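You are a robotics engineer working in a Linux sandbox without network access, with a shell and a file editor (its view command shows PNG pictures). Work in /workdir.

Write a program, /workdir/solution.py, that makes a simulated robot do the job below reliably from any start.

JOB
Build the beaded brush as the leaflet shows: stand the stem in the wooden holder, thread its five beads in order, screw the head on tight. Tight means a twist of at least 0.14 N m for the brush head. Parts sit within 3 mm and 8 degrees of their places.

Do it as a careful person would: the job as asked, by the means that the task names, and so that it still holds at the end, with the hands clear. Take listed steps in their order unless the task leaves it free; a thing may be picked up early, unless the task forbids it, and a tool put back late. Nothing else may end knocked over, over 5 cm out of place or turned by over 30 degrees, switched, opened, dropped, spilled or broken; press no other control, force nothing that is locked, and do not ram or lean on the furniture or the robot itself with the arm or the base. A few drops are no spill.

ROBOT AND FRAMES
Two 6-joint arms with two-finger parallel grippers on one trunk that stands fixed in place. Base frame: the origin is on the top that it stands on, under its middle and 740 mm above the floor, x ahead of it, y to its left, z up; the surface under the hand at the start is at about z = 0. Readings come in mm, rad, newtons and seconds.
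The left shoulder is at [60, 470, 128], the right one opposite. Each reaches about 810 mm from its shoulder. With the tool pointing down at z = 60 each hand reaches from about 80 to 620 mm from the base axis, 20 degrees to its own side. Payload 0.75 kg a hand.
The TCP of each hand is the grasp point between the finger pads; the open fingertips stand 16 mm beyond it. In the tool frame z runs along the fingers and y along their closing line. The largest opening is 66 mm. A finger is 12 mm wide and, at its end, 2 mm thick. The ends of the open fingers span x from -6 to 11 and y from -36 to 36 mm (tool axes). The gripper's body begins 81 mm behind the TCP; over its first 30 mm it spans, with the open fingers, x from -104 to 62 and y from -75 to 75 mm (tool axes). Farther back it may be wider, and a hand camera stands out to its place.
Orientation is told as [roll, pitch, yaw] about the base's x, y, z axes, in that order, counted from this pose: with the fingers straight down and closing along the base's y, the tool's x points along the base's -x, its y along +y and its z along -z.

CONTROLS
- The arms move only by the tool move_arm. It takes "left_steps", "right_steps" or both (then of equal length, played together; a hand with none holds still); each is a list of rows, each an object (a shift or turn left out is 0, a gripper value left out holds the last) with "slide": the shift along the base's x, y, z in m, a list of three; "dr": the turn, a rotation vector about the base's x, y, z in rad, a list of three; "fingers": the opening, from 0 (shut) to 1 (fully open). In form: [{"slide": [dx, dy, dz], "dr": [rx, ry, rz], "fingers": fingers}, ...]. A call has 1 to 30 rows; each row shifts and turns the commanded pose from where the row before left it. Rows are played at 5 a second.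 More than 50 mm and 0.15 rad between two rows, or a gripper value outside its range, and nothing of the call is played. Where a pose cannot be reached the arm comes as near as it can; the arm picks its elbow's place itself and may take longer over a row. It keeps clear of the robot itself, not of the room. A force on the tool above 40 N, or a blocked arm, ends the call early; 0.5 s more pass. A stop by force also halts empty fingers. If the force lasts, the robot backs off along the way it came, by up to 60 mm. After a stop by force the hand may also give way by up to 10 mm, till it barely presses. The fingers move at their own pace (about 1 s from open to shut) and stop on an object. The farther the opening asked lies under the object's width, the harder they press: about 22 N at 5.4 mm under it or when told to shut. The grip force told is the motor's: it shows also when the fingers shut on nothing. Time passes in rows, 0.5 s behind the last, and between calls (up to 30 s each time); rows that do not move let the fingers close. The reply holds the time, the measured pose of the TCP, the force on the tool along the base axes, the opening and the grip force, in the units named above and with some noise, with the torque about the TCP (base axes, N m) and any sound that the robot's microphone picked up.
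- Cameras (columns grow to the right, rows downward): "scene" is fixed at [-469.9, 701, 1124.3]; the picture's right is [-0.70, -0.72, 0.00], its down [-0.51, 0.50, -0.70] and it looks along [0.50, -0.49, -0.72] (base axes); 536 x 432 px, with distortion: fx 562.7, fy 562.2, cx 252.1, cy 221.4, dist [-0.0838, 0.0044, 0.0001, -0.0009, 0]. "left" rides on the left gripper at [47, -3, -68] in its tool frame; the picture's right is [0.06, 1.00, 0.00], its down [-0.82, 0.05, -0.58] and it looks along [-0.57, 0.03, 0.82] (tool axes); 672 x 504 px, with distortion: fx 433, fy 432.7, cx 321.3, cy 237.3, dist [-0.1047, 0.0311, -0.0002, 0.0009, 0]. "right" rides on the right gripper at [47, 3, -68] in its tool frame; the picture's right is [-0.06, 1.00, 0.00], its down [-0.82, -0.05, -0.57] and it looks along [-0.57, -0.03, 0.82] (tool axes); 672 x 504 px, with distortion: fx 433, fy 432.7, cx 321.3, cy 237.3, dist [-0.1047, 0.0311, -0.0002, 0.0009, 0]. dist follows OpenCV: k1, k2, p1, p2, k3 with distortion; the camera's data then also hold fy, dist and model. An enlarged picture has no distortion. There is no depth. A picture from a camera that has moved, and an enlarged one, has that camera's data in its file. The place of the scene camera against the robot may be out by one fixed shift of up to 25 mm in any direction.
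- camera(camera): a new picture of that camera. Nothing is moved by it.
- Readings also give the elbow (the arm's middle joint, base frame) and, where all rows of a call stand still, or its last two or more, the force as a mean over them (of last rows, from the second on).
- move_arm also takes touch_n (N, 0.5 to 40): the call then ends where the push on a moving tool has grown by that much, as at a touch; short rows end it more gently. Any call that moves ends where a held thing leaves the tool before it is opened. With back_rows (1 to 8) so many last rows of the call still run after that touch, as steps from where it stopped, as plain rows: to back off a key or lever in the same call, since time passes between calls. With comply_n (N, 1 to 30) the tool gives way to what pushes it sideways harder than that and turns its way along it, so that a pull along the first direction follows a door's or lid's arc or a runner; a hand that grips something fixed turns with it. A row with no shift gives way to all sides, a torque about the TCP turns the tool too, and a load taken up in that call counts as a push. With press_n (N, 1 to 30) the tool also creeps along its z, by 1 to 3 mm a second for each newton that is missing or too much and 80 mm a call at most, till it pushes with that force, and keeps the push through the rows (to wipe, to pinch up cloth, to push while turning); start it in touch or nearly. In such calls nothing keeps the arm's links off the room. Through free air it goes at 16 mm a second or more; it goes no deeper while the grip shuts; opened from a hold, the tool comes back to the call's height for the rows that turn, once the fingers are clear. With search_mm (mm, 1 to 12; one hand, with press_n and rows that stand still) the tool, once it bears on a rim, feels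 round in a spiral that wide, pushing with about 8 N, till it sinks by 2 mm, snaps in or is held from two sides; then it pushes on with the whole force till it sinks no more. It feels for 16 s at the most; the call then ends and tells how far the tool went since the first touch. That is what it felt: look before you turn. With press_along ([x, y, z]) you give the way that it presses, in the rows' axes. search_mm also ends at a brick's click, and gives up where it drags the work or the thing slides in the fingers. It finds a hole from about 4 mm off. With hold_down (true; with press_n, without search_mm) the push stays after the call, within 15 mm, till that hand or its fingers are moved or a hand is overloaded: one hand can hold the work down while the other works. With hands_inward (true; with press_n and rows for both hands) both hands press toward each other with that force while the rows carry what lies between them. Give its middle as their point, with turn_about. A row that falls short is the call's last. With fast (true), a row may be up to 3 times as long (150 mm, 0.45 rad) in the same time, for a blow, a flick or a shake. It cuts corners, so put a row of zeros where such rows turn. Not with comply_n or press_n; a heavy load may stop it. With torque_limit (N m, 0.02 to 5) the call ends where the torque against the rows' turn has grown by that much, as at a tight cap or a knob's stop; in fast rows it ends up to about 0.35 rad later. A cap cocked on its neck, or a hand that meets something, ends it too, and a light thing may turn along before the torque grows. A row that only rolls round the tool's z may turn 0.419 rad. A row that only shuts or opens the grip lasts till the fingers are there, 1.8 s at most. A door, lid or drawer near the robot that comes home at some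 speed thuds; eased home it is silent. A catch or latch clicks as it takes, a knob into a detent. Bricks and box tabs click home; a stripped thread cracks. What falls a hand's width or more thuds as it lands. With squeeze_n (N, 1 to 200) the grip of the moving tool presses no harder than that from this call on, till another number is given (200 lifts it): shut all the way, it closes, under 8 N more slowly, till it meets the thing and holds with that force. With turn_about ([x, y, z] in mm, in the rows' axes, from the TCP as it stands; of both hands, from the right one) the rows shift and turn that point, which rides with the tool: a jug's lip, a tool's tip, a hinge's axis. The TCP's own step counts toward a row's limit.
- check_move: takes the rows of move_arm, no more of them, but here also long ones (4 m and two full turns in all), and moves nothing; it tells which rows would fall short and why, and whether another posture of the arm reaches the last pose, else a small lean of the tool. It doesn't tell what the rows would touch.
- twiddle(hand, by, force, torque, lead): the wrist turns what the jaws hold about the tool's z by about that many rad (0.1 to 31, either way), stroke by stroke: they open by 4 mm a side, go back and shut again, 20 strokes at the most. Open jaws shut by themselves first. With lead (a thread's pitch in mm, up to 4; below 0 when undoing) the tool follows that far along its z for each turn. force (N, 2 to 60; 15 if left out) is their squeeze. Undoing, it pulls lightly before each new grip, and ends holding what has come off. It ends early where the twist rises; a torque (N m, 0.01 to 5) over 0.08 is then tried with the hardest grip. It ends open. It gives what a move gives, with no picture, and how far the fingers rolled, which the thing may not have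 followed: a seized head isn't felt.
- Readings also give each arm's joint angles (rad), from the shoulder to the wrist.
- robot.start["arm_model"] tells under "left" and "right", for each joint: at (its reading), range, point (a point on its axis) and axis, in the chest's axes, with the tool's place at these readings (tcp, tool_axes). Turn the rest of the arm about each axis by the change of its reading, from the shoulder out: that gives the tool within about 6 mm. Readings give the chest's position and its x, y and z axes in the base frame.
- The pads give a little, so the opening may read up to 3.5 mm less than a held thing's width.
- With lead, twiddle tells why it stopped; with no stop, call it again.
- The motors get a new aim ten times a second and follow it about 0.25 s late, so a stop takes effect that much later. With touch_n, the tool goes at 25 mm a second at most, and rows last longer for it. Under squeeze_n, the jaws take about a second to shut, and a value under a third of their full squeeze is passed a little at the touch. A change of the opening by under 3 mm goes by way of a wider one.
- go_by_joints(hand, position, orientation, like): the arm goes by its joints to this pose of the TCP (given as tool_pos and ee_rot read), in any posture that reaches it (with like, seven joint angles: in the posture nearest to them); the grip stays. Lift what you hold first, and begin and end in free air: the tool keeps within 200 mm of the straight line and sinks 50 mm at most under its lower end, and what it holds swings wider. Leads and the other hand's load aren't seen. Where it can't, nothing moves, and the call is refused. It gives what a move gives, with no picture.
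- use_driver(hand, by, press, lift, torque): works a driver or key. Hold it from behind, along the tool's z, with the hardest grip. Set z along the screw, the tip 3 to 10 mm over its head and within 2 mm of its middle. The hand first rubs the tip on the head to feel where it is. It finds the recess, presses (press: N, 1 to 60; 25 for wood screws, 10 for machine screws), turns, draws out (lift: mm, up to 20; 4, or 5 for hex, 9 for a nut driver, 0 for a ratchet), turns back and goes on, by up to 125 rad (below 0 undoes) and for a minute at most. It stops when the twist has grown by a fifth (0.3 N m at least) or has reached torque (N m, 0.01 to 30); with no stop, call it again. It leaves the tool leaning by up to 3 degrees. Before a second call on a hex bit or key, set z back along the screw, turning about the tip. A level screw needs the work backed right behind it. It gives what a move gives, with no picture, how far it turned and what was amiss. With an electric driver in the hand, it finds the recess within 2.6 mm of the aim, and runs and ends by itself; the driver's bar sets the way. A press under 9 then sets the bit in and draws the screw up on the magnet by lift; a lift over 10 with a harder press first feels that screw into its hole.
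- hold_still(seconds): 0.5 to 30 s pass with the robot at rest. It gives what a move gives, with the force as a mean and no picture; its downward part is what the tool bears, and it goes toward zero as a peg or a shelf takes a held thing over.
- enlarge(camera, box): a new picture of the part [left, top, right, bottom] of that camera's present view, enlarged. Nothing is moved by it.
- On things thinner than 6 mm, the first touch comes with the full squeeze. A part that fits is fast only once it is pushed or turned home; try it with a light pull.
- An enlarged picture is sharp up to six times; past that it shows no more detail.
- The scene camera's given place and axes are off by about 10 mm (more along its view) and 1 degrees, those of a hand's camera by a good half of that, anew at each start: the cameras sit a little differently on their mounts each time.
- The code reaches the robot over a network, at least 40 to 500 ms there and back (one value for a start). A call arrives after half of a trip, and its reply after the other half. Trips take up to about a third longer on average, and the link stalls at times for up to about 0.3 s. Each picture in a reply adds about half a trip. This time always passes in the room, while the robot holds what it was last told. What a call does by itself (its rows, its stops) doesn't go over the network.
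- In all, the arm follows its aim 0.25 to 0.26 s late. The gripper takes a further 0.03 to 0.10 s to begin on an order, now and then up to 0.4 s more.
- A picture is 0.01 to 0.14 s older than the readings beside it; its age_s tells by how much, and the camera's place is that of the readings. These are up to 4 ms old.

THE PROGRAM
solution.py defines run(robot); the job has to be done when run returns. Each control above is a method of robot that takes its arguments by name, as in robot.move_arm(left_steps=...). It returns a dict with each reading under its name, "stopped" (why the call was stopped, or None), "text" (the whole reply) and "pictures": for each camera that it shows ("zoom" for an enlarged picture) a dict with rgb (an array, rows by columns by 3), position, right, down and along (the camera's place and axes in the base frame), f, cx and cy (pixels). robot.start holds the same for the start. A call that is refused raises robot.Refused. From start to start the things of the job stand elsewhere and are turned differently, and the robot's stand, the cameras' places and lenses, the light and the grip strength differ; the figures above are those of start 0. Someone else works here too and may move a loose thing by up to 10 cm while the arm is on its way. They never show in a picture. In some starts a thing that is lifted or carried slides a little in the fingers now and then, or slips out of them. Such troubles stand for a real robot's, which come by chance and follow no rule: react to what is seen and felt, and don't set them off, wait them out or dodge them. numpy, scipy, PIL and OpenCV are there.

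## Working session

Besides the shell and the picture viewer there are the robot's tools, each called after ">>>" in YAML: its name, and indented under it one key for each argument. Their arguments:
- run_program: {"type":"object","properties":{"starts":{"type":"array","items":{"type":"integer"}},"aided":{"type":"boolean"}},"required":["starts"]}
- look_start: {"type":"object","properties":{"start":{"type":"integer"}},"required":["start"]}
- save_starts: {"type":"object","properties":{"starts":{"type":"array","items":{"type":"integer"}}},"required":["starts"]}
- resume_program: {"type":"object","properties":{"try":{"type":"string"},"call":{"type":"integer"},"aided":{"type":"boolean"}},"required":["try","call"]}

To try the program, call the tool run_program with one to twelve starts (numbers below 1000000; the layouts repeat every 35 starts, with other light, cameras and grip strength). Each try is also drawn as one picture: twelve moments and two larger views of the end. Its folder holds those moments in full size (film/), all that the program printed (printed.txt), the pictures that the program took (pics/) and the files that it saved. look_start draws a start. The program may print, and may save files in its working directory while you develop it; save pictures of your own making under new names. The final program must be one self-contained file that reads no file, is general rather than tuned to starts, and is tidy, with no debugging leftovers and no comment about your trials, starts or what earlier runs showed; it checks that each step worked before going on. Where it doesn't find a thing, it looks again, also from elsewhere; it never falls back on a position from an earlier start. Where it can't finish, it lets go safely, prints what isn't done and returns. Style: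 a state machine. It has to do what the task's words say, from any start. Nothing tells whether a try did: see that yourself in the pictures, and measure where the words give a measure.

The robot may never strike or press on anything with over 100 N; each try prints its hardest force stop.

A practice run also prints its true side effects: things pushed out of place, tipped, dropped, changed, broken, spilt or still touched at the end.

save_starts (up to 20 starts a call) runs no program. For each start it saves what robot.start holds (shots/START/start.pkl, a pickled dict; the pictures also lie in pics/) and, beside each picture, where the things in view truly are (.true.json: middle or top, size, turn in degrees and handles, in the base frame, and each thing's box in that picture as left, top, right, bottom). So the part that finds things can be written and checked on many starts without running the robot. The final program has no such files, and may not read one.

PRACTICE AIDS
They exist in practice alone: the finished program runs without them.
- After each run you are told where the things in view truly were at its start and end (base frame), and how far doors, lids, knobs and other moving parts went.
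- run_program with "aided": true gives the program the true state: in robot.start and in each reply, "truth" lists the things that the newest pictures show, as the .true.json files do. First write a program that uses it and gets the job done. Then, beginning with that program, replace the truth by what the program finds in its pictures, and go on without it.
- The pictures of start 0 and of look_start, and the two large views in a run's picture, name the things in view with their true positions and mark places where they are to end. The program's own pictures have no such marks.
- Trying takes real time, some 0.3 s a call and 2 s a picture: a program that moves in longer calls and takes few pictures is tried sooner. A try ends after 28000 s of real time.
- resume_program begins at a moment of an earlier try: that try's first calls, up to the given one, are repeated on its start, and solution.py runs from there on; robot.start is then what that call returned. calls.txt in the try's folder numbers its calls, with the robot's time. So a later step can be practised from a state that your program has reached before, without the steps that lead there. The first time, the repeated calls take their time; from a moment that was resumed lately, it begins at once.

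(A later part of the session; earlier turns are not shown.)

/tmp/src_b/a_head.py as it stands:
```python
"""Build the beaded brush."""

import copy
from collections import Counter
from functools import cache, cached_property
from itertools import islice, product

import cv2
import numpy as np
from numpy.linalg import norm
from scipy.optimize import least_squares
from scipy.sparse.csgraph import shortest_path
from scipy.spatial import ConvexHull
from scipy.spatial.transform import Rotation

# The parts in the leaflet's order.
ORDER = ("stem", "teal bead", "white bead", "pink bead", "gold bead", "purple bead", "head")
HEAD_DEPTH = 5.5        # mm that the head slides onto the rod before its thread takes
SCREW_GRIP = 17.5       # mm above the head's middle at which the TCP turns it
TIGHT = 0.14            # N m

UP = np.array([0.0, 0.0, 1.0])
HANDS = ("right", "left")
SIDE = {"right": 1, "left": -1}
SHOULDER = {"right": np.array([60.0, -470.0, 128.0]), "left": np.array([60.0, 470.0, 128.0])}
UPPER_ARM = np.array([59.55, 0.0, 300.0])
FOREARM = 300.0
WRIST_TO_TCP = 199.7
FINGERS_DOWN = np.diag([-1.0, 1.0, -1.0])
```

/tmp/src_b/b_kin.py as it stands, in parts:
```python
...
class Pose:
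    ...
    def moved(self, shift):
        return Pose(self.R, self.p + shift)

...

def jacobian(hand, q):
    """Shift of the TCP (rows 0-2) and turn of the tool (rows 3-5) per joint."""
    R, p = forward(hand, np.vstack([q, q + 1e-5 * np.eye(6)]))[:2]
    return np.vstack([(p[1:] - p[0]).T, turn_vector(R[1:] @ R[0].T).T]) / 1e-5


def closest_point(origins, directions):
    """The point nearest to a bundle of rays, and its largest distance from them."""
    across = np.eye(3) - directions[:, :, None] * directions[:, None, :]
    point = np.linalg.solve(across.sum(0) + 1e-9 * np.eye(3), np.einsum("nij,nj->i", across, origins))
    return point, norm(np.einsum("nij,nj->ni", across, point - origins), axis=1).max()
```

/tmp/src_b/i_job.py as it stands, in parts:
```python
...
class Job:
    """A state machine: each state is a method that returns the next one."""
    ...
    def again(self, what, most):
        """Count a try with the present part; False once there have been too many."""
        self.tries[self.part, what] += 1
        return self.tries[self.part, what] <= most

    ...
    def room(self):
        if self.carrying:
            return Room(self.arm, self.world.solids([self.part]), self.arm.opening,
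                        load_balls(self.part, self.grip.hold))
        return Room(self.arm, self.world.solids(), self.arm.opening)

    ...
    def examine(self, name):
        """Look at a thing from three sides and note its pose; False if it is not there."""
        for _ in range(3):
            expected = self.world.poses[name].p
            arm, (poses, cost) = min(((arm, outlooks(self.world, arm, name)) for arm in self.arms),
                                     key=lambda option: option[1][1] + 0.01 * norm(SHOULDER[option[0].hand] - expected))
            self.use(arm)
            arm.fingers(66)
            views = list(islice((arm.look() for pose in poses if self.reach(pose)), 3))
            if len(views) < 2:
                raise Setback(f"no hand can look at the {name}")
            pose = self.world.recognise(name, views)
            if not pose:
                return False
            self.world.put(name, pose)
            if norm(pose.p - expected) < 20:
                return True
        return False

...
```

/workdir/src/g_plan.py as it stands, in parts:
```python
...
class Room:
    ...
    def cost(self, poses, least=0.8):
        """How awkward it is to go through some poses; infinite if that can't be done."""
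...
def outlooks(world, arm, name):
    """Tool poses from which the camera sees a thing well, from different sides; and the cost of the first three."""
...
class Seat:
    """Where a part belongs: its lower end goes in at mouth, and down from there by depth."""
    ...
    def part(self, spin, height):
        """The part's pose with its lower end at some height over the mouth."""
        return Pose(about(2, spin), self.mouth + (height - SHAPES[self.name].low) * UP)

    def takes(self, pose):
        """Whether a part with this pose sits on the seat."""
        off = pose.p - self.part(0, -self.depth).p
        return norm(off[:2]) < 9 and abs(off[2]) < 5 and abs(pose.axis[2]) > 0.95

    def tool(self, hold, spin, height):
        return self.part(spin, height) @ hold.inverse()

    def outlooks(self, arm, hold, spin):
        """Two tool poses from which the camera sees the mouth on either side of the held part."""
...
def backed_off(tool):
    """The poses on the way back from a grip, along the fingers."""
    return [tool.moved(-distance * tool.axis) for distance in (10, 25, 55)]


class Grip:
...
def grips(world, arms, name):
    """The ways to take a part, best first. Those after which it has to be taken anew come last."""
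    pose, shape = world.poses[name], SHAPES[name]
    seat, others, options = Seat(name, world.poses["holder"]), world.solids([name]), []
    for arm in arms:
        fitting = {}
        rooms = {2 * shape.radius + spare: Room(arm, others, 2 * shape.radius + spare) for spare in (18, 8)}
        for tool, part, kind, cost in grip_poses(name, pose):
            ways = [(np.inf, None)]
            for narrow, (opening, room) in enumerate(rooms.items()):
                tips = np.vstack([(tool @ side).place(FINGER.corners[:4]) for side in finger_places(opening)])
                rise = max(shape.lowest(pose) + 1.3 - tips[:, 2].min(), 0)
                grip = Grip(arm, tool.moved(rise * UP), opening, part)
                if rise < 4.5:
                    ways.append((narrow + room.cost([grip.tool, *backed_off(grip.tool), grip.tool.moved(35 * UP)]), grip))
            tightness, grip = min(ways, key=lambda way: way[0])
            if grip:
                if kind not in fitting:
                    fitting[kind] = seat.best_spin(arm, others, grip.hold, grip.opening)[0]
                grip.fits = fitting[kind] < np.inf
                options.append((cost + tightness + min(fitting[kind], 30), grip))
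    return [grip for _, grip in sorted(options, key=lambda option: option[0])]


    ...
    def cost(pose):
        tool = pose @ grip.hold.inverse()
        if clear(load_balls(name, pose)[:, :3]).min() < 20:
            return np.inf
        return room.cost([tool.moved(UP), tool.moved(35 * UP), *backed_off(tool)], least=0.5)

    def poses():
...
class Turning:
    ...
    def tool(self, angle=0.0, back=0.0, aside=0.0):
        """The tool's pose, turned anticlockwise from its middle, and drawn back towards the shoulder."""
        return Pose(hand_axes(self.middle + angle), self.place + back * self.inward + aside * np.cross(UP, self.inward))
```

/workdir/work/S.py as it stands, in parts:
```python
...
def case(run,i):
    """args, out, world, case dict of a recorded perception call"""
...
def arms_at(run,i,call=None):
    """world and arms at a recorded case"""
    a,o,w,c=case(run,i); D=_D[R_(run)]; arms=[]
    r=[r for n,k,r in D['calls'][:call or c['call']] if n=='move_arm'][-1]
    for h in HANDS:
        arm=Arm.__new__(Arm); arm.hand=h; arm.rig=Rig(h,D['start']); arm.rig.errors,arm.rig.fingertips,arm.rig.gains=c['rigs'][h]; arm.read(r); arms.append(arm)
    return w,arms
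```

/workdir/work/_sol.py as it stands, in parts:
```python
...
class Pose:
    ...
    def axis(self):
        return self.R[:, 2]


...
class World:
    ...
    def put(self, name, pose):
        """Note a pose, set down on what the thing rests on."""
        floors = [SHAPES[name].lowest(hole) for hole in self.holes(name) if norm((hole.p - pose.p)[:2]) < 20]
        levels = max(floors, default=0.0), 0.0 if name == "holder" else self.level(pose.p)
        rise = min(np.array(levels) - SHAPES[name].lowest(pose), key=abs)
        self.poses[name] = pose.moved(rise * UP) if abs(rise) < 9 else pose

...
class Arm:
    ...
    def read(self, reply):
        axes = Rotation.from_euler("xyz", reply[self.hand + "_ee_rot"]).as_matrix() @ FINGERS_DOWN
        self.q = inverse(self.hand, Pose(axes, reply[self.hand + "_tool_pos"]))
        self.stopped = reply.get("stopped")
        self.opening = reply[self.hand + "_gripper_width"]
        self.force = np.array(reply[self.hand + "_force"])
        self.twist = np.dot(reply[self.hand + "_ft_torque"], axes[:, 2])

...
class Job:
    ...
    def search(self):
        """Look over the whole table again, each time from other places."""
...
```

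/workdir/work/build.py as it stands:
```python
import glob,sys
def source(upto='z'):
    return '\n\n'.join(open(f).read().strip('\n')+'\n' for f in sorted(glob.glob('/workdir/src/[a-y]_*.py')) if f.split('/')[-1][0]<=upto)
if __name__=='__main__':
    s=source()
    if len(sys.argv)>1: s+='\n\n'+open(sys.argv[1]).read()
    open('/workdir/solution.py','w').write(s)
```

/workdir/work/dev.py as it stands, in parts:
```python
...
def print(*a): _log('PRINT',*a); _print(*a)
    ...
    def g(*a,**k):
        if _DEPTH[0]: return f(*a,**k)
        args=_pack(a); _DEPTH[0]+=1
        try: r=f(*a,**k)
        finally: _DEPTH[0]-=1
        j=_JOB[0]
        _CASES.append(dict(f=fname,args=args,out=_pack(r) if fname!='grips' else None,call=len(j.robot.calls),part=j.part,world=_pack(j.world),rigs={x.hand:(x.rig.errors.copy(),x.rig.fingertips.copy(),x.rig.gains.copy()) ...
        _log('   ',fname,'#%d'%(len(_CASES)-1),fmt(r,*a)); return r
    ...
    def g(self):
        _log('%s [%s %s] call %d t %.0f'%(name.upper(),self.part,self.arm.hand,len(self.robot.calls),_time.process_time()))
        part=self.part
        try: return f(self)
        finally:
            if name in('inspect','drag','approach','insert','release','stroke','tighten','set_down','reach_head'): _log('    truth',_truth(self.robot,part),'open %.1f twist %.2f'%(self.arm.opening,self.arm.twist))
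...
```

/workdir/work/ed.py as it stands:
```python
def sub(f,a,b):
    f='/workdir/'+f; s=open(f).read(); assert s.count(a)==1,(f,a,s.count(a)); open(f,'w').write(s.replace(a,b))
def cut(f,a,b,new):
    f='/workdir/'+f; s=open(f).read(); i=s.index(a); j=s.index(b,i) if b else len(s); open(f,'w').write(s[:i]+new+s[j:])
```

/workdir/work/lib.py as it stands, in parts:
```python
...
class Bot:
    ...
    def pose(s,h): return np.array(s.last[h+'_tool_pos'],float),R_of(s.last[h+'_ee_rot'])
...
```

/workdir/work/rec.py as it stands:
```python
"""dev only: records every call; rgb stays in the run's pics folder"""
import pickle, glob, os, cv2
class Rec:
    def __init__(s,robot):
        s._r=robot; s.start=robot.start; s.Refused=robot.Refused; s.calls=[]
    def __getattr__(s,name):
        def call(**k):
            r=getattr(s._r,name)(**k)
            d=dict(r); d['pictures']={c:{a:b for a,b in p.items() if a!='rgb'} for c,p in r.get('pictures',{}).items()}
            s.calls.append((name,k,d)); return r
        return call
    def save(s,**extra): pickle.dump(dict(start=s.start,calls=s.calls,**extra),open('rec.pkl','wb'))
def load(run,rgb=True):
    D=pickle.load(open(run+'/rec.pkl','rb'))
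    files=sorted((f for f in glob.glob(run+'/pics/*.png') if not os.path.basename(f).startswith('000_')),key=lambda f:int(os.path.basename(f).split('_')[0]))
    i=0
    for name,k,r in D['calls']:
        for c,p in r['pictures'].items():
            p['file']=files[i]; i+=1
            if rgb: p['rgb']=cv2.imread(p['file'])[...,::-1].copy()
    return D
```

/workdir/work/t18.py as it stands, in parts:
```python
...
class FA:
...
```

>>> run_program:
  starts: [191,156,226,231,183]
  aided: true

```text
start 191: the program ran to its end; ended at 348 s after 249 calls; force stops 0; side effects: none; picture: runs/040_start191/film.png
truly, at the start (base frame, mm): brush stem middle [38.0, -262.0, 68.0], turned -68.0 degrees; teal bead middle [260.0, -36.0, 9.0], turned 50.0 degrees; white bead middle [179.0, -235.0, 7.0], turned -175.0 degrees; pink bead middle [156.0, 302.0, 10.0], turned 61.0 degrees; gold bead middle [247.0, -275.0, 6.0], turned 132.0 degrees; purple bead middle [52.0, 136.0, 9.0], turned 45.0 degrees; brush head middle [154.0, -186.0, 35.0], turned 36.0 degrees; leaflet middle [430.0, -76.0, 133.0], turned -84.0 degrees; parts board middle [49.0, -290.0, 12.0], turned -68.0 degrees; orange bead middle [195.0, 160.0, 19.0], turned -90.0 degrees
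truly, at the end (base frame, mm): brush stem middle [180.0, -100.0, 72.0], turned 151.0 degrees; teal bead middle [265.0, -24.0, 9.0], turned 67.0 degrees; white bead middle [179.0, -235.0, 7.0], turned -175.0 degrees; pink bead middle [156.0, 302.0, 10.0], turned 61.0 degrees; gold bead middle [247.0, -275.0, 6.0], turned 132.0 degrees; purple bead middle [52.0, 136.0, 9.0], turned 45.0 degrees; brush head middle [154.0, -186.0, 35.0], turned 36.0 degrees; parts board middle [60.0, -260.0, 12.0], turned -78.0 degrees; orange bead middle [195.0, 160.0, 19.0], turned -90.0 degrees; black bead middle [145.0, 135.0, 17.0], turned -90.0 degrees
stem: it left the fingers
stem: looking again
Not done: the teal bead is not fitted, the white bead is not fitted, the pink bead is not fitted, the gold bead is not fitted, the purple bead is not fitted, the head is not fitted, the head is not tight.

start 156: the program ran to its end; ended at 157 s after 109 calls; force stops 0; side effects: none; picture: runs/040_start156/film.png
truly, at the start (base frame, mm): brush stem middle [37.0, -262.0, 68.0], turned -68.0 degrees; teal bead middle [260.0, -36.0, 9.0], turned 50.0 degrees; white bead middle [179.0, -235.0, 7.0], turned -175.0 degrees; pink bead middle [156.0, 302.0, 10.0], turned 61.0 degrees; gold bead middle [247.0, -275.0, 6.0], turned 132.0 degrees; purple bead middle [52.0, 136.0, 9.0], turned 45.0 degrees; brush head middle [154.0, -186.0, 35.0], turned 36.0 degrees; leaflet middle [430.0, -76.0, 133.0], turned -84.0 degrees; parts board middle [170.0, 110.0, 9.0], turned -90.0 degrees; orange bead middle [195.0, 160.0, 19.0], turned -90.0 degrees; black bead middle [145.0, 135.0, 17.0], turned -90.0 degrees; parts board middle [49.0, -290.0, 12.0], turned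 -68.0 degrees
truly, at the end (base frame, mm): brush stem middle [171.0, -88.0, 78.0], turned -91.0 degrees; teal bead middle [260.0, -36.0, 9.0], turned 50.0 degrees; white bead middle [179.0, -235.0, 7.0], turned -175.0 degrees; pink bead middle [156.0, 302.0, 10.0], turned 61.0 degrees; gold bead middle [247.0, -275.0, 6.0], turned 132.0 degrees; purple bead middle [52.0, 136.0, 9.0], turned 45.0 degrees; brush head middle [154.0, -186.0, 35.0], turned 36.0 degrees; parts board middle [49.0, -290.0, 12.0], turned -68.0 degrees; orange bead middle [195.0, 160.0, 19.0], turned -90.0 degrees; black bead middle [145.0, 135.0, 17.0], turned -90.0 degrees
stem: it left the fingers
Not done: the teal bead is not fitted, the white bead is not fitted, the pink bead is not fitted, the gold bead is not fitted, the purple bead is not fitted, the head is not fitted, the head is not tight.

start 226: the program ran to its end; ended at 333 s after 201 calls; force stops 0; side effects: none; picture: runs/040_start226/film.png
truly, at the start (base frame, mm): brush stem middle [37.0, -262.0, 68.0], turned -68.0 degrees; teal bead middle [260.0, -36.0, 9.0], turned 50.0 degrees; white bead middle [179.0, -235.0, 7.0], turned -175.0 degrees; pink bead middle [156.0, 302.0, 10.0], turned 61.0 degrees; gold bead middle [247.0, -275.0, 6.0], turned 132.0 degrees; purple bead middle [52.0, 136.0, 9.0], turned 45.0 degrees; brush head middle [154.0, -186.0, 35.0], turned 36.0 degrees; leaflet middle [430.0, -76.0, 133.0], turned -84.0 degrees; orange bead middle [195.0, 160.0, 19.0], turned -90.0 degrees; parts board middle [49.0, -290.0, 12.0], turned -68.0 degrees
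truly, at the end (base frame, mm): brush stem middle [180.0, -100.0, 72.0], turned 30.0 degrees; teal bead middle [262.0, -34.0, 9.0], turned 44.0 degrees; white bead middle [179.0, -235.0, 7.0], turned -175.0 degrees; pink bead middle [156.0, 302.0, 10.0], turned 61.0 degrees; gold bead middle [247.0, -275.0, 6.0], turned 132.0 degrees; purple bead middle [52.0, 136.0, 9.0], turned 45.0 degrees; brush head middle [154.0, -186.0, 35.0], turned 37.0 degrees; parts board middle [64.0, -249.0, 12.0], turned -78.0 degrees; orange bead middle [195.0, 160.0, 19.0], turned -90.0 degrees; black bead middle [145.0, 135.0, 17.0], turned -90.0 degrees
stem: it left the fingers
stem: looking again
Not done: the teal bead is not fitted, the white bead is not fitted, the pink bead is not fitted, the gold bead is not fitted, the purple bead is not fitted, the head is not fitted, the head is not tight.

start 231: the program ran to its end; ended at 276 s after 201 calls; force stops 0; side effects: none; picture: runs/040_start231/film.png
truly, at the start (base frame, mm): brush stem middle [104.0, -213.0, 68.0], turned -69.0 degrees; teal bead middle [65.0, -94.0, 9.0], turned 129.0 degrees; white bead middle [291.0, 2.0, 7.0], turned -21.0 degrees; pink bead middle [138.0, 40.0, 10.0], turned 148.0 degrees; gold bead middle [202.0, -189.0, 6.0], turned 5.0 degrees; purple bead middle [129.0, -74.0, 9.0], turned -129.0 degrees; brush head middle [195.0, -123.0, 35.0], turned -160.0 degrees; orange bead middle [245.0, 210.0, 19.0], turned -90.0 degrees; parts board middle [115.0, -241.0, 12.0], turned -69.0 degrees; black bead middle [195.0, 185.0, 17.0], turned -90.0 degrees; parts board middle [220.0, 160.0, 9.0], turned -90.0 degrees; leaflet middle [443.0, -59.0, 133.0], turned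 -85.0 degrees
truly, at the end (base frame, mm): brush stem middle [230.0, -50.0, 72.0], turned 151.0 degrees; teal bead middle [65.0, -94.0, 9.0], turned 129.0 degrees; white bead middle [291.0, 2.0, 7.0], turned -21.0 degrees; pink bead middle [138.0, 40.0, 10.0], turned 148.0 degrees; gold bead middle [202.0, -189.0, 6.0], turned 5.0 degrees; purple bead middle [129.0, -74.0, 9.0], turned -129.0 degrees; brush head middle [195.0, -123.0, 35.0], turned -160.0 degrees; orange bead middle [245.0, 210.0, 19.0], turned -90.0 degrees; parts board middle [115.0, -241.0, 12.0], turned -69.0 degrees; black bead middle [195.0, 185.0, 17.0], turned -90.0 degrees; parts board middle [220.0, 160.0, 9.0], turned -90.0 degrees
stem: it left the fingers
stem: looking again
Not done: the teal bead is not fitted, the white bead is not fitted, the pink bead is not fitted, the gold bead is not fitted, the purple bead is not fitted, the head is not fitted, the head is not tight.

start 183: the program ran to its end; ended at 332 s after 245 calls; force stops 0; side effects: none; picture: runs/040_start183/film.png
truly, at the start (base frame, mm): brush stem middle [197.0, -296.0, 68.0], turned -93.0 degrees; teal bead middle [116.0, -122.0, 9.0], turned 148.0 degrees; white bead middle [257.0, -197.0, 7.0], turned -75.0 degrees; pink bead middle [186.0, 279.0, 10.0], turned -29.0 degrees; gold bead middle [248.0, -33.0, 6.0], turned 140.0 degrees; purple bead middle [304.0, 18.0, 9.0], turned -126.0 degrees; brush head middle [159.0, -176.0, 35.0], turned 59.0 degrees; parts board middle [196.0, -326.0, 12.0], turned -93.0 degrees; leaflet middle [469.0, -69.0, 133.0], turned -99.0 degrees; orange bead middle [195.0, 160.0, 19.0], turned -90.0 degrees
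truly, at the end (base frame, mm): brush stem middle [180.0, -100.0, 72.0], turned -30.0 degrees; teal bead middle [116.0, -122.0, 9.0], turned 148.0 degrees; white bead middle [257.0, -197.0, 7.0], turned -75.0 degrees; pink bead middle [186.0, 279.0, 10.0], turned -29.0 degrees; gold bead middle [268.0, 2.0, 6.0], turned -180.0 degrees; purple bead middle [304.0, 18.0, 9.0], turned -126.0 degrees; brush head middle [159.0, -176.0, 35.0], turned 59.0 degrees; parts board middle [195.0, -327.0, 12.0], turned -93.0 degrees; orange bead middle [195.0, 160.0, 19.0], turned -90.0 degrees; black bead middle [145.0, 135.0, 17.0], turned -90.0 degrees
stem: it left the fingers
stem: looking again
Not done: the teal bead is not fitted, the white bead is not fitted, the pink bead is not fitted, the gold bead is not fitted, the purple bead is not fitted, the head is not fitted, the head is not tight.
```

```bash
cd /workdir && cut -c1-200 runs/040_start156/log.txt | tail -16; for s in 191 183 226 231; do echo == $s; cut -c1-160 runs/040_start$s/log.txt | grep -v '^    lower' | awk '/^    grips/{g=$0; n++; next} {if(n){print g " (x" n ")"; n=0} print}' | grep -E 'grips|recognise.*stem|SET_DOWN' | tail -n +3; done
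```

```text
GRASP [stem right] call 76 t 9
CARRY [stem right] call 79 t 9
    find_load #5 d[-0.9 -0.  -0.6] turn [ 0.7 -2.3  0. ] share 0.49
    find_load #6 d[ 0.   0.  -0.1] turn [ 0. -0.  0.] share 0.50
ALIGN [stem right] call 83 t 10
    sharpen #7 holder d[ 1.3  0.1 -1.8] tilt 0 edges 0.68
INSERT [stem right] call 87 t 10
PRINT INJECT drop stem at [ 193.1 -124.6   77.3]
    truth [186.0, -125.0, 102.0] tilt 2 yaw -90.0 open 2.7 twist 0.00
PRINT stem: it left the fingers
RECOVER [stem right] call 90 t 10
INSPECT [stem right] call 93 t 10
    recognise #8 stem [180.5 -97.1  33. ] tilt 15 yaw 150 edges 0.55
    truth [171.0, -88.0, 78.0] tilt 15 yaw -91.0 open 65.7 twist -0.01
FINISH [teal bead right] call 105 t 15
PRINT Not done: the teal bead is not fitted, the white bead is not fitted, the pink bead is not fitted, the gold bead is not fitted, the purple bead is not fitted, the head is not fitted, the head is 
== 191
    recognise #7 stem [212.5 -11.9   9.3] tilt 93 yaw 143 edges 0.55
    grips #8 18 left slant 1.55 open 29 (x1)
SET_DOWN [stem left] call 167 t 20
    grips #16 15 left slant 1.00 open 39 (x6)
    recognise #17 stem [310.4 210.2  10.6] tilt 101 yaw -113 edges 0.44
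    grips #18 16 left slant 1.00 open 39 (x1)
== 183
    recognise #8 stem [249.5 -49.3   7.6] tilt 95 yaw -154 edges 0.62
    grips #9 25 right slant 1.55 open 39 (x1)
SET_DOWN [stem right] call 167 t 22
    grips #14 18 right slant 0.90 open 39 (x3)
    recognise #15 stem [  69.  -210.8    9.3] tilt 94 yaw -28 edges 0.53
    grips #16 18 right slant 0.90 open 39 (x1)
== 226
    recognise #7 stem [155.7 -11.1   6.6] tilt 93 yaw 160 edges 0.51
    grips #8 18 right slant 1.10 open 29 (x1)
== 231
    recognise #7 stem [ 101.  -219.7   18.3] tilt 0 yaw 54 edges 0.44
    grips #8 15 right slant 0.50 open 39 (x1)
```

View /workdir/runs/040_start156/film.png

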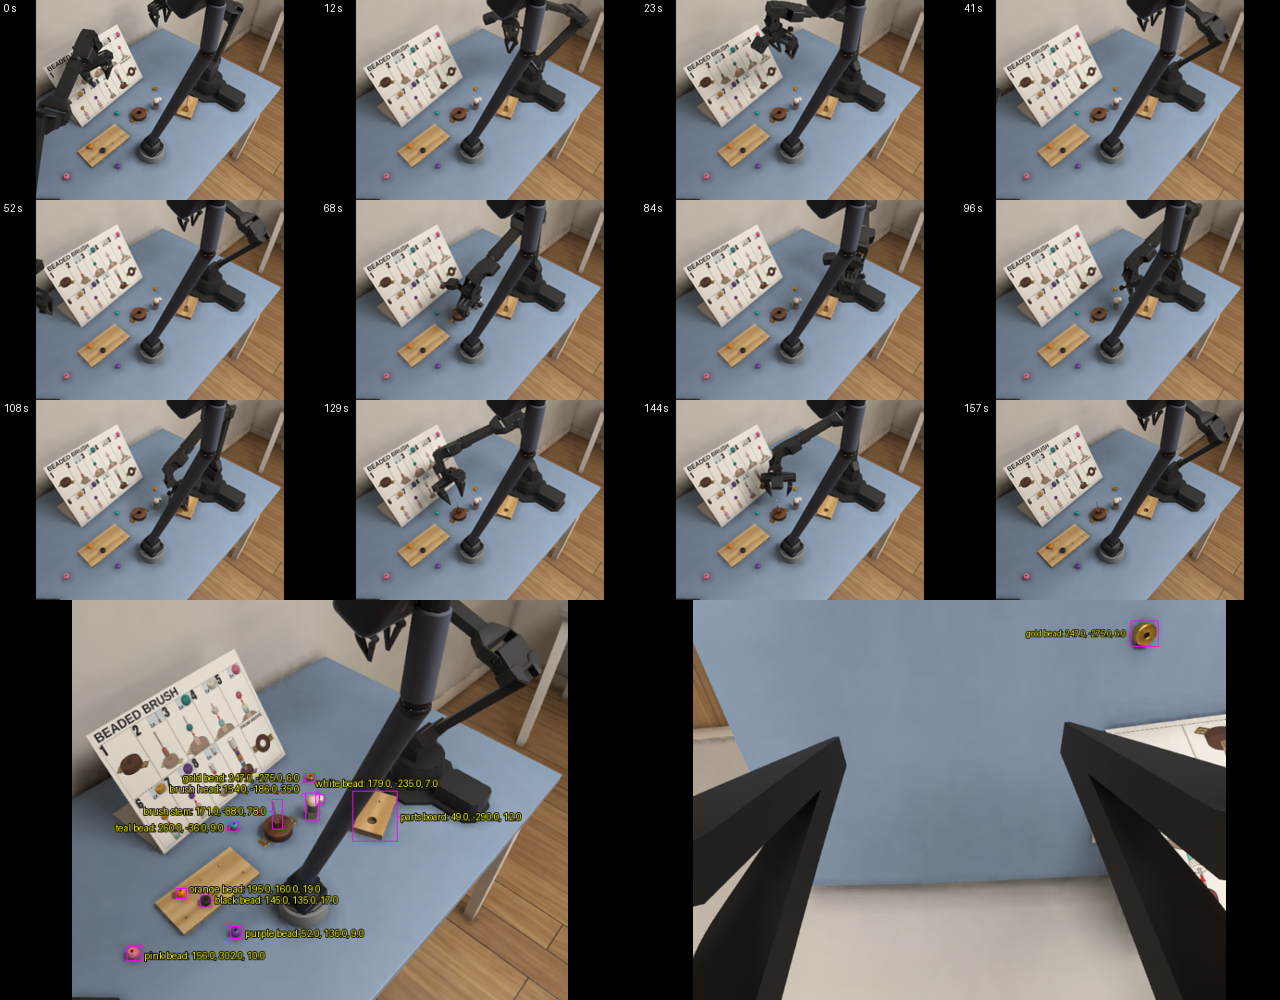

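```bash
cd /workdir/work && export OMP_NUM_THREADS=1 OPENBLAS_NUM_THREADS=1 && python3 - <<'E'
from ed import *
sub('src/g_plan.py','''        off = pose.p - self.part(0, -self.depth).p
        return norm(off[:2]) < 9 and abs(off[2]) < 5 and abs(pose.axis[2]) > 0.95
''','''        off, lean = pose.p - self.part(0, -self.depth).p, 0.12 if self.name == "stem" else 0.3
        return norm(off[:2]) < 9 and abs(off[2]) < 5 and norm(pose.axis[:2]) < lean
''')
E
cat > t83.py <<'E'
from S import *
from t18 import FA
a,o,w,c=case('040_start156',8); W,A=arms_at('040_start156',8); arms=[FA(x.rig) for x in A]
W.put('stem',o); print(o.p,W.poses['stem'].p,Seat('stem',W.poses['holder']).takes(W.poses['stem']))
G=grips(W,arms,'stem'); print(len(G),[(g.arm.hand[0],round(np.arctan2(-g.hold.axis[0],-g.hold.axis[2]),2),g.fits,g.opening) for g in G[:6]])
# tilts measured after release in earlier runs
import re
T=[]
for f in glob.glob('/workdir/runs/03[2-9]*/log.txt'):
    L=open(f).read().split('\n')
    for i,l in enumerate(L[:-1]):
        if l.startswith('RELEASE [stem'):
            m=re.search(r'tilt (\d+)',L[i+1]); T.append(int(m.group(1)) if m else -1)
print(T)
E
python3 t83.py; cd .. && python3 work/build.py work/dev.py
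```

```text
[180.47 -97.06  33.03] [180.47 -97.06  30.31] False
21 [('r', np.float64(0.5), np.True_, np.float64(38.8)), ('r', np.float64(0.5), np.True_, np.float64(38.8)), ('r', np.float64(0.7), np.True_, np.float64(38.8)), ('l', np.float64(0.5), np.True_, np.float64(38.8)), ('r', np.float64(0.5), np.True_, np.float64(38.8)), ('l', np.float64(0.5), np.True_, np.float64(38.8))]
[0, 0, 0, 0, 0, 0, 1, 0, 0, 0, 1, 0, 0, 1, 0, 0, 0, 0, 1, 0, 0, 0, 1, 0, 0, 0, 1, 0, 0, 1, 0, 0, 0, 1, 0, 0, 0]
```

>>> run_program:
  starts: [175,208,191,198,203]
  aided: true

```text
start 175: the program ran to its end; ended at 1027 s after 623 calls; force stops 0; side effects: none; picture: runs/041_start175/film.png
truly, at the start (base frame, mm): brush stem middle [241.0, -150.0, 68.0], turned -80.0 degrees; teal bead middle [246.0, -65.0, 9.0], turned 41.0 degrees; white bead middle [50.0, 209.0, 7.0], turned 92.0 degrees; pink bead middle [78.0, -111.0, 10.0], turned -174.0 degrees; gold bead middle [143.0, -29.0, 11.0], turned -158.0 degrees; purple bead middle [106.0, -172.0, 9.0], turned 105.0 degrees; brush head middle [174.0, -338.0, 35.0], turned 41.0 degrees; leaflet middle [449.0, -47.0, 133.0], turned -83.0 degrees; parts board middle [246.0, -180.0, 12.0], turned -80.0 degrees; parts board middle [170.0, 160.0, 9.0], turned -90.0 degrees; orange bead middle [195.0, 210.0, 19.0], turned -90.0 degrees; black bead middle [145.0, 185.0, 17.0], turned -90.0 degrees
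truly, at the end (base frame, mm): brush stem middle [180.0, -50.0, 72.0], turned -94.0 degrees; teal bead middle [180.0, -50.0, 55.0], turned 65.0 degrees; white bead middle [180.0, -49.0, 70.0], turned 66.0 degrees; pink bead middle [180.0, -49.0, 87.0], turned 114.0 degrees; gold bead middle [180.0, -49.0, 103.0], turned 63.0 degrees; purple bead middle [180.0, -50.0, 118.0], turned 51.0 degrees; brush head middle [180.0, -50.0, 161.0], turned 133.0 degrees; orange bead middle [195.0, 210.0, 19.0], turned -90.0 degrees; parts board middle [246.0, -179.0, 12.0], turned -80.0 degrees; black bead middle [145.0, 185.0, 17.0], turned -90.0 degrees; parts board middle [170.0, 160.0, 9.0], turned -90.0 degrees
The brush is built.

start 208: the program ran to its end; ended at 916 s after 661 calls; force stops 0; side effects: none; picture: runs/041_start208/film.png
truly, at the start (base frame, mm): brush stem middle [228.0, -294.0, 68.0], turned -91.0 degrees; teal bead middle [20.0, 224.0, 9.0], turned 30.0 degrees; white bead middle [259.0, -215.0, 7.0], turned 122.0 degrees; pink bead middle [62.0, 269.0, 10.0], turned 15.0 degrees; gold bead middle [194.0, 290.0, 6.0], turned -72.0 degrees; purple bead middle [271.0, 56.0, 9.0], turned 29.0 degrees; brush head middle [65.0, -28.0, 15.0], turned 138.0 degrees; leaflet middle [474.0, -88.0, 133.0], turned -98.0 degrees; orange bead middle [195.0, 160.0, 19.0], turned -90.0 degrees; parts board middle [170.0, 110.0, 9.0], turned -90.0 degrees; parts board middle [227.0, -324.0, 12.0], turned -91.0 degrees; black bead middle [145.0, 135.0, 17.0], turned -90.0 degrees
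truly, at the end (base frame, mm): brush stem middle [180.0, -100.0, 72.0], turned -94.0 degrees; teal bead middle [180.0, -100.0, 55.0], turned -63.0 degrees; white bead middle [180.0, -100.0, 70.0], turned -111.0 degrees; pink bead middle [180.0, -100.0, 87.0], turned -95.0 degrees; gold bead middle [180.0, -100.0, 103.0], turned -138.0 degrees; purple bead middle [180.0, -100.0, 118.0], turned 13.0 degrees; brush head middle [180.0, -100.0, 161.0], turned -96.0 degrees; parts board middle [225.0, -324.0, 12.0], turned -90.0 degrees; orange bead middle [195.0, 160.0, 19.0], turned -90.0 degrees; black bead middle [145.0, 135.0, 17.0], turned -90.0 degrees
The brush is built.

start 191: the program ran to its end; ended at 796 s after 567 calls; force stops 0; side effects: none; picture: runs/041_start191/film.png
truly, at the start (base frame, mm): brush stem middle [38.0, -262.0, 68.0], turned -68.0 degrees; teal bead middle [260.0, -36.0, 9.0], turned 50.0 degrees; white bead middle [179.0, -235.0, 7.0], turned -175.0 degrees; pink bead middle [156.0, 302.0, 10.0], turned 61.0 degrees; gold bead middle [247.0, -275.0, 6.0], turned 132.0 degrees; purple bead middle [52.0, 136.0, 9.0], turned 45.0 degrees; brush head middle [154.0, -186.0, 35.0], turned 36.0 degrees; leaflet middle [430.0, -76.0, 133.0], turned -84.0 degrees; parts board middle [49.0, -290.0, 12.0], turned -68.0 degrees; orange bead middle [195.0, 160.0, 19.0], turned -90.0 degrees
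truly, at the end (base frame, mm): brush stem middle [180.0, -100.0, 72.0], turned -93.0 degrees; teal bead middle [180.0, -100.0, 55.0], turned 40.0 degrees; white bead middle [180.0, -100.0, 70.0], turned 147.0 degrees; pink bead middle [180.0, -100.0, 87.0], turned 131.0 degrees; gold bead middle [180.0, -100.0, 103.0], turned 99.0 degrees; purple bead middle [180.0, -100.0, 118.0], turned 8.0 degrees; brush head middle [180.0, -100.0, 161.0], turned 17.0 degrees; parts board middle [49.0, -290.0, 12.0], turned -68.0 degrees; orange bead middle [195.0, 160.0, 19.0], turned -90.0 degrees; black bead middle [145.0, 135.0, 17.0], turned -90.0 degrees
The brush is built.

start 198: the program ran to its end; ended at 804 s after 582 calls; force stops 0; side effects: none; picture: runs/041_start198/film.png
truly, at the start (base frame, mm): brush stem middle [236.0, -270.0, 68.0], turned -69.0 degrees; teal bead middle [142.0, 2.0, 9.0], turned -102.0 degrees; white bead middle [341.0, -99.0, 7.0], turned -95.0 degrees; pink bead middle [294.0, -3.0, 10.0], turned -84.0 degrees; gold bead middle [165.0, 221.0, 6.0], turned 67.0 degrees; purple bead middle [334.0, -158.0, 9.0], turned -91.0 degrees; brush head middle [135.0, -294.0, 15.0], turned -76.0 degrees; parts board middle [270.0, 110.0, 9.0], turned -90.0 degrees; black bead middle [245.0, 135.0, 17.0], turned -90.0 degrees; orange bead middle [295.0, 160.0, 19.0], turned -90.0 degrees; leaflet middle [518.0, -41.0, 133.0], turned -83.0 degrees; parts board middle [247.0, -298.0, 12.0], turned -69.0 degrees
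truly, at the end (base frame, mm): brush stem middle [280.0, -100.0, 72.0], turned -153.0 degrees; teal bead middle [281.0, -100.0, 55.0], turned 14.0 degrees; white bead middle [279.0, -100.0, 70.0], turned 154.0 degrees; pink bead middle [280.0, -100.0, 87.0], turned -109.0 degrees; gold bead middle [280.0, -100.0, 103.0], turned 159.0 degrees; purple bead middle [280.0, -100.0, 118.0], turned -173.0 degrees; brush head middle [280.0, -100.0, 161.0], turned 112.0 degrees; parts board middle [245.0, -299.0, 12.0], turned -68.0 degrees; orange bead middle [295.0, 160.0, 19.0], turned -90.0 degrees; black bead middle [245.0, 135.0, 17.0], turned -90.0 degrees
The brush is built.

start 203: the program ran to its end; ended at 953 s after 604 calls; force stops 0; side effects: none; picture: runs/041_start203/film.png
truly, at the start (base frame, mm): brush stem middle [143.0, -226.0, 68.0], turned -95.0 degrees; teal bead middle [353.0, 114.0, 9.0], turned 147.0 degrees; white bead middle [116.0, 88.0, 7.0], turned 172.0 degrees; pink bead middle [89.0, -54.0, 10.0], turned 170.0 degrees; gold bead middle [317.0, -4.0, 6.0], turned -173.0 degrees; purple bead middle [133.0, -63.0, 9.0], turned -105.0 degrees; leaflet middle [505.0, -99.0, 133.0], turned -90.0 degrees; parts board middle [220.0, 160.0, 9.0], turned -90.0 degrees; black bead middle [195.0, 185.0, 17.0], turned -90.0 degrees; orange bead middle [245.0, 210.0, 19.0], turned -90.0 degrees; parts board middle [141.0, -256.0, 12.0], turned -95.0 degrees
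truly, at the end (base frame, mm): brush stem middle [230.0, -50.0, 72.0], turned -94.0 degrees; teal bead middle [230.0, -50.0, 55.0], turned 93.0 degrees; white bead middle [230.0, -50.0, 70.0], turned 134.0 degrees; pink bead middle [230.0, -50.0, 87.0], turned -110.0 degrees; gold bead middle [230.0, -50.0, 103.0], turned 163.0 degrees; purple bead middle [230.0, -50.0, 118.0], turned -141.0 degrees; brush head middle [230.0, -50.0, 161.0], turned -29.0 degrees; parts board middle [140.0, -256.0, 12.0], turned -94.0 degrees; orange bead middle [245.0, 210.0, 19.0], turned -90.0 degrees; black bead middle [195.0, 185.0, 17.0], turned -90.0 degrees; parts board middle [220.0, 160.0, 9.0], turned -90.0 degrees
head: it did not go in
The brush is built.
```

```bash
cd /workdir && python3 work/an.py '041*'; grep -h -A1 TIGHTEN runs/041*/log.txt | grep truth; python3 work/build.py && python3 - <<'E'
import ast,re,collections
s=open('/workdir/solution.py').read(); t=ast.parse(s)
names=collections.Counter(re.findall(r'[A-Za-z_]\w*',re.sub(r'""".*?"""|#.*','',s,flags=re.S&0) ))
defs=set()
for n in ast.walk(t):
    if isinstance(n,(ast.FunctionDef,ast.ClassDef)): defs.add(n.name)
    elif isinstance(n,ast.Name) and isinstance(n.ctx,ast.Store): defs.add(n.id)
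    elif isinstance(n,ast.Attribute) and isinstance(n.ctx,ast.Store): defs.add(n.attr)
    elif isinstance(n,ast.alias): defs.add(n.asname or n.name)
    elif isinstance(n,ast.arg): defs.add(n.arg)
loads=collections.Counter()
for n in ast.walk(t):
    if isinstance(n,ast.Name) and isinstance(n.ctx,ast.Load): loads[n.id]+=1
    elif isinstance(n,ast.Attribute) and isinstance(n.ctx,ast.Load): loads[n.attr]+=1
print('never read:',sorted(d for d in defs if not loads[d]))
for f in ast.walk(t):
    if isinstance(f,ast.FunctionDef):
        L={n.id for n in ast.walk(f) if isinstance(n,ast.Name) and isinstance(n.ctx,ast.Load)}
        S={n.id for n in ast.walk(f) if isinstance(n,ast.Name) and isinstance(n.ctx,ast.Store)}|{a.arg for a in f.args.args}
        u=S-L-{'_','self'}
        if u: print(f.name,'unused',u)
print('long',[(i+1,len(l)) for i,l in enumerate(s.split('\n')) if len(l)>120],len(s.split('\n')))
for k in ('open(','truth','pickle','start '): print(k,[i+1 for i,l in enumerate(s.split('\n')) if k in l])
E
for c in teal purple pink gold orange wood brown pale dark steel table; do echo -n "$c:$(grep -c "\"$c\"" solution.py) "; done; python3 -m pyflakes solution.py 2>&1 | head
```

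```text
== 041_start175
   gold bead right c68 | sharpen #5 gold bead d[ 0.3 -0.3 -6.3] tilt 42 edges 0.68
   gold bead right c81 | find_load #6 d[ 0.  -0.  -2.8] turn [ 0.2 -0.1 -0.2] share 0.49
   gold bead right c82 | SET_DOWN [gold bead right] call 82 t 11
   stem left c128 | find_load #11 d[1.  0.  3.7] turn [-0.5 -1.7 -1.3] share 0.50
== 041_start191
   white bead right c229 | find_load #26 d[1.2 0.  2.8] turn [0.1 0.1 0. ] share 0.63
== 041_start198
== 041_start203
   white bead left c221 | find_tip #25 d[ 0.5  6.6 -1.4]
   pink bead left c285 | find_load #33 d[1.1 0.  3. ] turn [ 0.3 -0.   0.1] share 0.65
   gold bead left c348 | find_load #42 d[ 0.1 -0.  -0.4] turn [ 0.1  0.  -0.3] share 0.49
   head right c486 | PRINT head: it did not go in
   head right c511 | find_tip #66 NONE
   head right c511 | find_tip #67 d[-0.3 -5.7 -4.7]
== 041_start208
   head left c527 | SET_DOWN [head left] call 527 t 35
    truth [180.0, -50.0, 163.0] tilt 0 yaw -177.0 open 28.5 twist -0.27
    truth [180.0, -100.0, 163.0] tilt 0 yaw 70.0 open 28.0 twist -0.28
    truth [280.0, -100.0, 163.0] tilt 0 yaw 157.0 open 28.5 twist -0.30
    truth [230.0, -50.0, 163.0] tilt 0 yaw 22.0 open 28.4 twist -0.29
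    truth [180.0, -100.0, 163.0] tilt 0 yaw -40.0 open 28.5 twist -0.34
never read: ['_', '__init__', '__matmul__', 'jacobian']
edges unused {'eye'}
examine unused {'cost'}
long [(1344, 122)] 2086
open( []
truth []
pickle []
start  [1510, 1960]
teal:2 purple:2 pink:2 gold:2 orange:2 wood:3 brown:5 pale:8 dark:4 steel:4 table:3 
python3.13: No module named pyflakes
```

```bash
cd /workdir && cut -c1-220 runs/041_start203/log.txt | awk '/INSPECT \[head/{p=1} p' | head -48; grep -n "find_tip" runs/041_start203/log.txt
```

```text
INSPECT [head left] call 448 t 36
    recognise #56 head [ 205.5 -221.3   11.8] tilt 90 yaw 9 edges 0.44
    truth [215.0, -218.0, 15.0] tilt 90 yaw -81.0 open 65.3 twist 0.05
PLAN [head right] call 460 t 37
    grips #57 84 right slant 1.00 open 45
APPROACH [head right] call 464 t 38
    sharpen #58 head d[-2.4 -0.9 -0.3] tilt 91 edges 0.52
    truth [215.0, -218.0, 15.0] tilt 90 yaw -81.0 open 45.5 twist 0.01
GRASP [head right] call 475 t 38
CARRY [head right] call 478 t 38
    find_load #59 d[-0.  0. -1.] turn [-0.2 -0.4  0.1] share 0.40
    find_load #60 d[ 0.1 -0.1 -0. ] turn [ 0.4 -1.2 -0.3] share 0.41
ALIGN [head right] call 482 t 39
    find_tip #61 d[-1.1  4.6  3.1]
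INSERT [head right] call 486 t 39
    find_load #62 d[ 0.   0.  -0.2] turn [ 0.3 -0.5  0.1] share 0.41
    lower False 18:1.3/-2 15:2.6/4 7:0.9/3 6:0.7/3 4:0.5/1 1:1.4/4 1:0.6/3 -1:0.2/3 -1:1.3/8 -1:0.9/3 -1:0.5/4 -1:0.4/8 -1:0.4/10 -1:0.5/12
    find_load #63 d[-0.2 -0.  -0.2] turn [ 0.  -1.2  0.1] share 0.42
PRINT head: it did not go in
    truth [228.0, -46.0, 168.0] tilt 1 yaw 144.0 open 28.4 twist -0.03
CARRY [head right] call 505 t 39
    find_load #64 d[ 0. -0.  0.] turn [-0.1  0.2  0. ] share 0.49
    find_load #65 d[-0.   0.   0.1] turn [ 0.1 -0.8 -0.1] share 0.41
ALIGN [head right] call 511 t 40
    find_tip #66 NONE
    find_tip #67 d[-0.3 -5.7 -4.7]
INSERT [head right] call 515 t 40
    find_load #68 d[-0.1 -0.  -0.1] turn [-0.3 -0.9 -0.3] share 0.39
    lower False 21:0.5/-4 17:1.2/4 13:0.4/6 7:0.9/5 5:0.7/4 4:0.3/5 2:0.6/5 -1:0.5/3 -4:0.2/5 -4:0.3/6 -4:0.6/7 -4:0.5/5 -4:0.3/7 -4:1.1/11 -4:0.9/10 -4:0.8/11 -4:0.8/13
    find_load #69 d[0.2 0.  0.1] turn [0.1 0.7 0.2] share 0.42
    truth [233.0, -48.0, 163.0] tilt 1 yaw 22.0 open 28.4 twist -0.16
RELEASE [head right] call 536 t 40
    sharpen #70 head d[-0.9 -1.1  0.9] tilt 0 edges 0.47
    truth [230.0, -50.0, 163.0] tilt 0 yaw 22.0 open 45.2 twist -0.01
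REACH_HEAD [head right] call 541 t 41
    sharpen #71 head d[1.4 0.7 4.6] tilt 0 edges 0.49
    truth [230.0, -50.0, 163.0] tilt 0 yaw 22.0 open 66.0 twist 0.02
STROKE [head right] call 550 t 41
    truth [230.0, -50.0, 163.0] tilt 0 yaw 22.0 open 28.1 twist -0.02
STROKE [head right] call 560 t 41
    truth [230.0, -50.0, 163.0] tilt 0 yaw 22.0 open 28.4 twist -0.02
STROKE [head right] call 571 t 41
    truth [230.0, -50.0, 163.0] tilt 0 yaw 22.0 open 28.4 twist -0.07
STROKE [head right] call 582 t 41
    STOP stopped in row 12 (right hand): the torque grew by the amount asked; the commanded pose is now the measured on
    truth [230.0, -50.0, 163.0] tilt 0 yaw 22.0 open 28.1 twist -0.01
TIGHTEN [head right] call 592 t 41
    truth [230.0, -50.0, 163.0] tilt 0 yaw 22.0 open 28.4 twist -0.29
42:    find_tip #16 d[ 0.4  0.3 -5.1]
64:    find_tip #25 d[ 0.5  6.6 -1.4]
86:    find_tip #34 d[-0.   0.5  0.5]
108:    find_tip #43 d[-0.3  0.5  0.4]
130:    find_tip #52 d[ 0.1 -0.5 -0.2]
152:    find_tip #61 d[-1.1  4.6  3.1]
163:    find_tip #66 NONE
164:    find_tip #67 d[-0.3 -5.7 -4.7]
```

```bash
cd /workdir/work && sed -n 1344p ../solution.py && python3 - <<'E'
from ed import *
cut('src/b_kin.py','def jacobian(','def closest_point(','')
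sub('src/a_head.py','"""Build the beaded brush."""','''"""Build the beaded brush: stand the stem in its holder, thread the five beads, screw the head on tight.

Both hands first look over the table. Their pictures correct the arms' readings and give the rough
place of every thing. Then, for each part in the leaflet's order, the program

  1. fits the part's shape to close pictures from three sides,
  2. chooses an arm and a grip that are free of all else, measures again on the way in, and takes it,
  3. measures how it lies in the fingers, and where the socket or the rod's tip is,
  4. lowers it by feel, lets go, and sees that it sits where it belongs.

At last an upright hand turns the head, stroke by stroke, till the twist is well over what counts as tight.
A part that is missed, moved or lost is looked for again. The states are the methods of Job.

Lengths are in mm and angles in rad; poses are in the base frame unless told otherwise.
"""''')
sub('src/i_job.py','''            arm, (poses, cost) = min(((arm, outlooks(self.world, arm, name)) for arm in self.arms),
                                     key=lambda option: option[1][1] + 0.01 * norm(SHOULDER[option[0].hand] - expected))
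''','''            arm, (poses, _) = min(((arm, outlooks(self.world, arm, name)) for arm in self.arms),
                                  key=lambda option: option[1][1] + 0.01 * norm(SHOULDER[option[0].hand] - expected))
''')
sub('src/g_plan.py','''                    ways.append((narrow + room.cost([grip.tool, *backed_off(grip.tool), grip.tool.moved(35 * UP)]), grip))
''','''                    poses = [grip.tool, *backed_off(grip.tool), grip.tool.moved(35 * UP)]
                    ways.append((narrow + room.cost(poses), grip))
''')
E
cd .. && python3 work/build.py && awk 'length>120' solution.py; python3 -c "import ast;ast.parse(open('/workdir/solution.py').read())"; grep -n "#" solution.py | grep -v -- '# ----' | cut -c1-150; grep -n "print(" solution.py; md5sum solution.py; sed -n 1,50p solution.py
```

```text
                    ways.append((narrow + room.cost([grip.tool, *backed_off(grip.tool), grip.tool.moved(35 * UP)]), grip))
30:# The parts in the leaflet's order.
32:HEAD_DEPTH = 5.5        # mm that the head slides onto the rod before its thread takes
33:SCREW_GRIP = 17.5       # mm above the head's middle at which the TCP turns it
34:TIGHT = 0.14            # N m
47:# Geometry and kinematics
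159:# Shapes (mm)
320:# The stem's frame lies in the middle of its hexagonal foot; the tip's at the rod's end.
325:# The holder's socket, and the brass plate by which it is screwed down.
348:# The leaflet's frame lies under its middle, with x towards its back.
351:# Half the length, half the width and the height of the two boards.
354:# The holes that take the stem's foot: in what they are, and where their floors lie along its x and z.
357:# What each thing fills, in its own frame.
369:# The gripper, in the tool's frame. A part is held at PAD.
372:CLEAR_SIGHT = unit([-0.28, 0.0, 0.96])      # from the camera past the fingertips
392:# Cameras and pictures
454:# Warmth, green tint and brightness, from red, green and blue.
457:# How well a pixel fits a colour, from the logarithms of these three against the table's.
594:# Fitting shapes to pictures
799:# What is on the table
1118:# Planning
1440:# Arms
1451:    FRICTION = 5.0      # N that the joints' friction reads as while the tool sinks
1609:# The job
1612:# Tool poses (x, y, z, yaw, pitch) of the right arm; the left arm's are their mirror images.
1637:        self.offsets = {}       # per hand: where it sees the rod's tip, from where the tip should be
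1638:        self.free_twists = []   # what the wrist reads while the head runs freely
1639:        self.tried_grips = []   # the grips that have not got hold of the present part
1640:        self.tried_spins = []   # how the held part has been turned on its ways to the seat
1641:        self.tried_spots = []   # where the present part has been set down
1642:        self.in_the_way = None  # a part that is being moved away from the holder
1669:    # Moves
1753:    # Looks
1798:    # States
1652:                print(f"{self.part}: {setback}")
1658:        print("Not done: " + ", ".join(missing) + "." if missing else "The brush is built.")
1831:        print(f"{self.part}: looking again")
1984:        print(f"{self.part}: it did not go in")
dc580dfec675bd8407a3638976dd73b9  solution.py
"""Build the beaded brush: stand the stem in its holder, thread the five beads, screw the head on tight.

Both hands first look over the table. Their pictures correct the arms' readings and give the rough
place of every thing. Then, for each part in the leaflet's order, the program

  1. fits the part's shape to close pictures from three sides,
  2. chooses an arm and a grip that are free of all else, measures again on the way in, and takes it,
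  3. measures how it lies in the fingers, and where the socket or the rod's tip is,
  4. lowers it by feel, lets go, and sees that it sits where it belongs.

At last an upright hand turns the head, stroke by stroke, till the twist is well over what counts as tight.
A part that is missed, moved or lost is looked for again. The states are the methods of Job.

Lengths are in mm and angles in rad; poses are in the base frame unless told otherwise.
"""

import copy
from collections import Counter
from functools import cache, cached_property
from itertools import islice, product

import cv2
import numpy as np
from numpy.linalg import norm
from scipy.optimize import least_squares
from scipy.sparse.csgraph import shortest_path
from scipy.spatial import ConvexHull
from scipy.spatial.transform import Rotation

# The parts in the leaflet's order.
ORDER = ("stem", "teal bead", "white bead", "pink bead", "gold bead", "purple bead", "head")
HEAD_DEPTH = 5.5        # mm that the head slides onto the rod before its thread takes
SCREW_GRIP = 17.5       # mm above the head's middle at which the TCP turns it
TIGHT = 0.14            # N m

UP = np.array([0.0, 0.0, 1.0])
HANDS = ("right", "left")
SIDE = {"right": 1, "left": -1}
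SHOULDER = {"right": np.array([60.0, -470.0, 128.0]), "left": np.array([60.0, 470.0, 128.0])}
UPPER_ARM = np.array([59.55, 0.0, 300.0])
FOREARM = 300.0
WRIST_TO_TCP = 199.7
FINGERS_DOWN = np.diag([-1.0, 1.0, -1.0])


# --------------------------------------------------------------------------
# Geometry and kinematics
# --------------------------------------------------------------------------

def unit(v):
```

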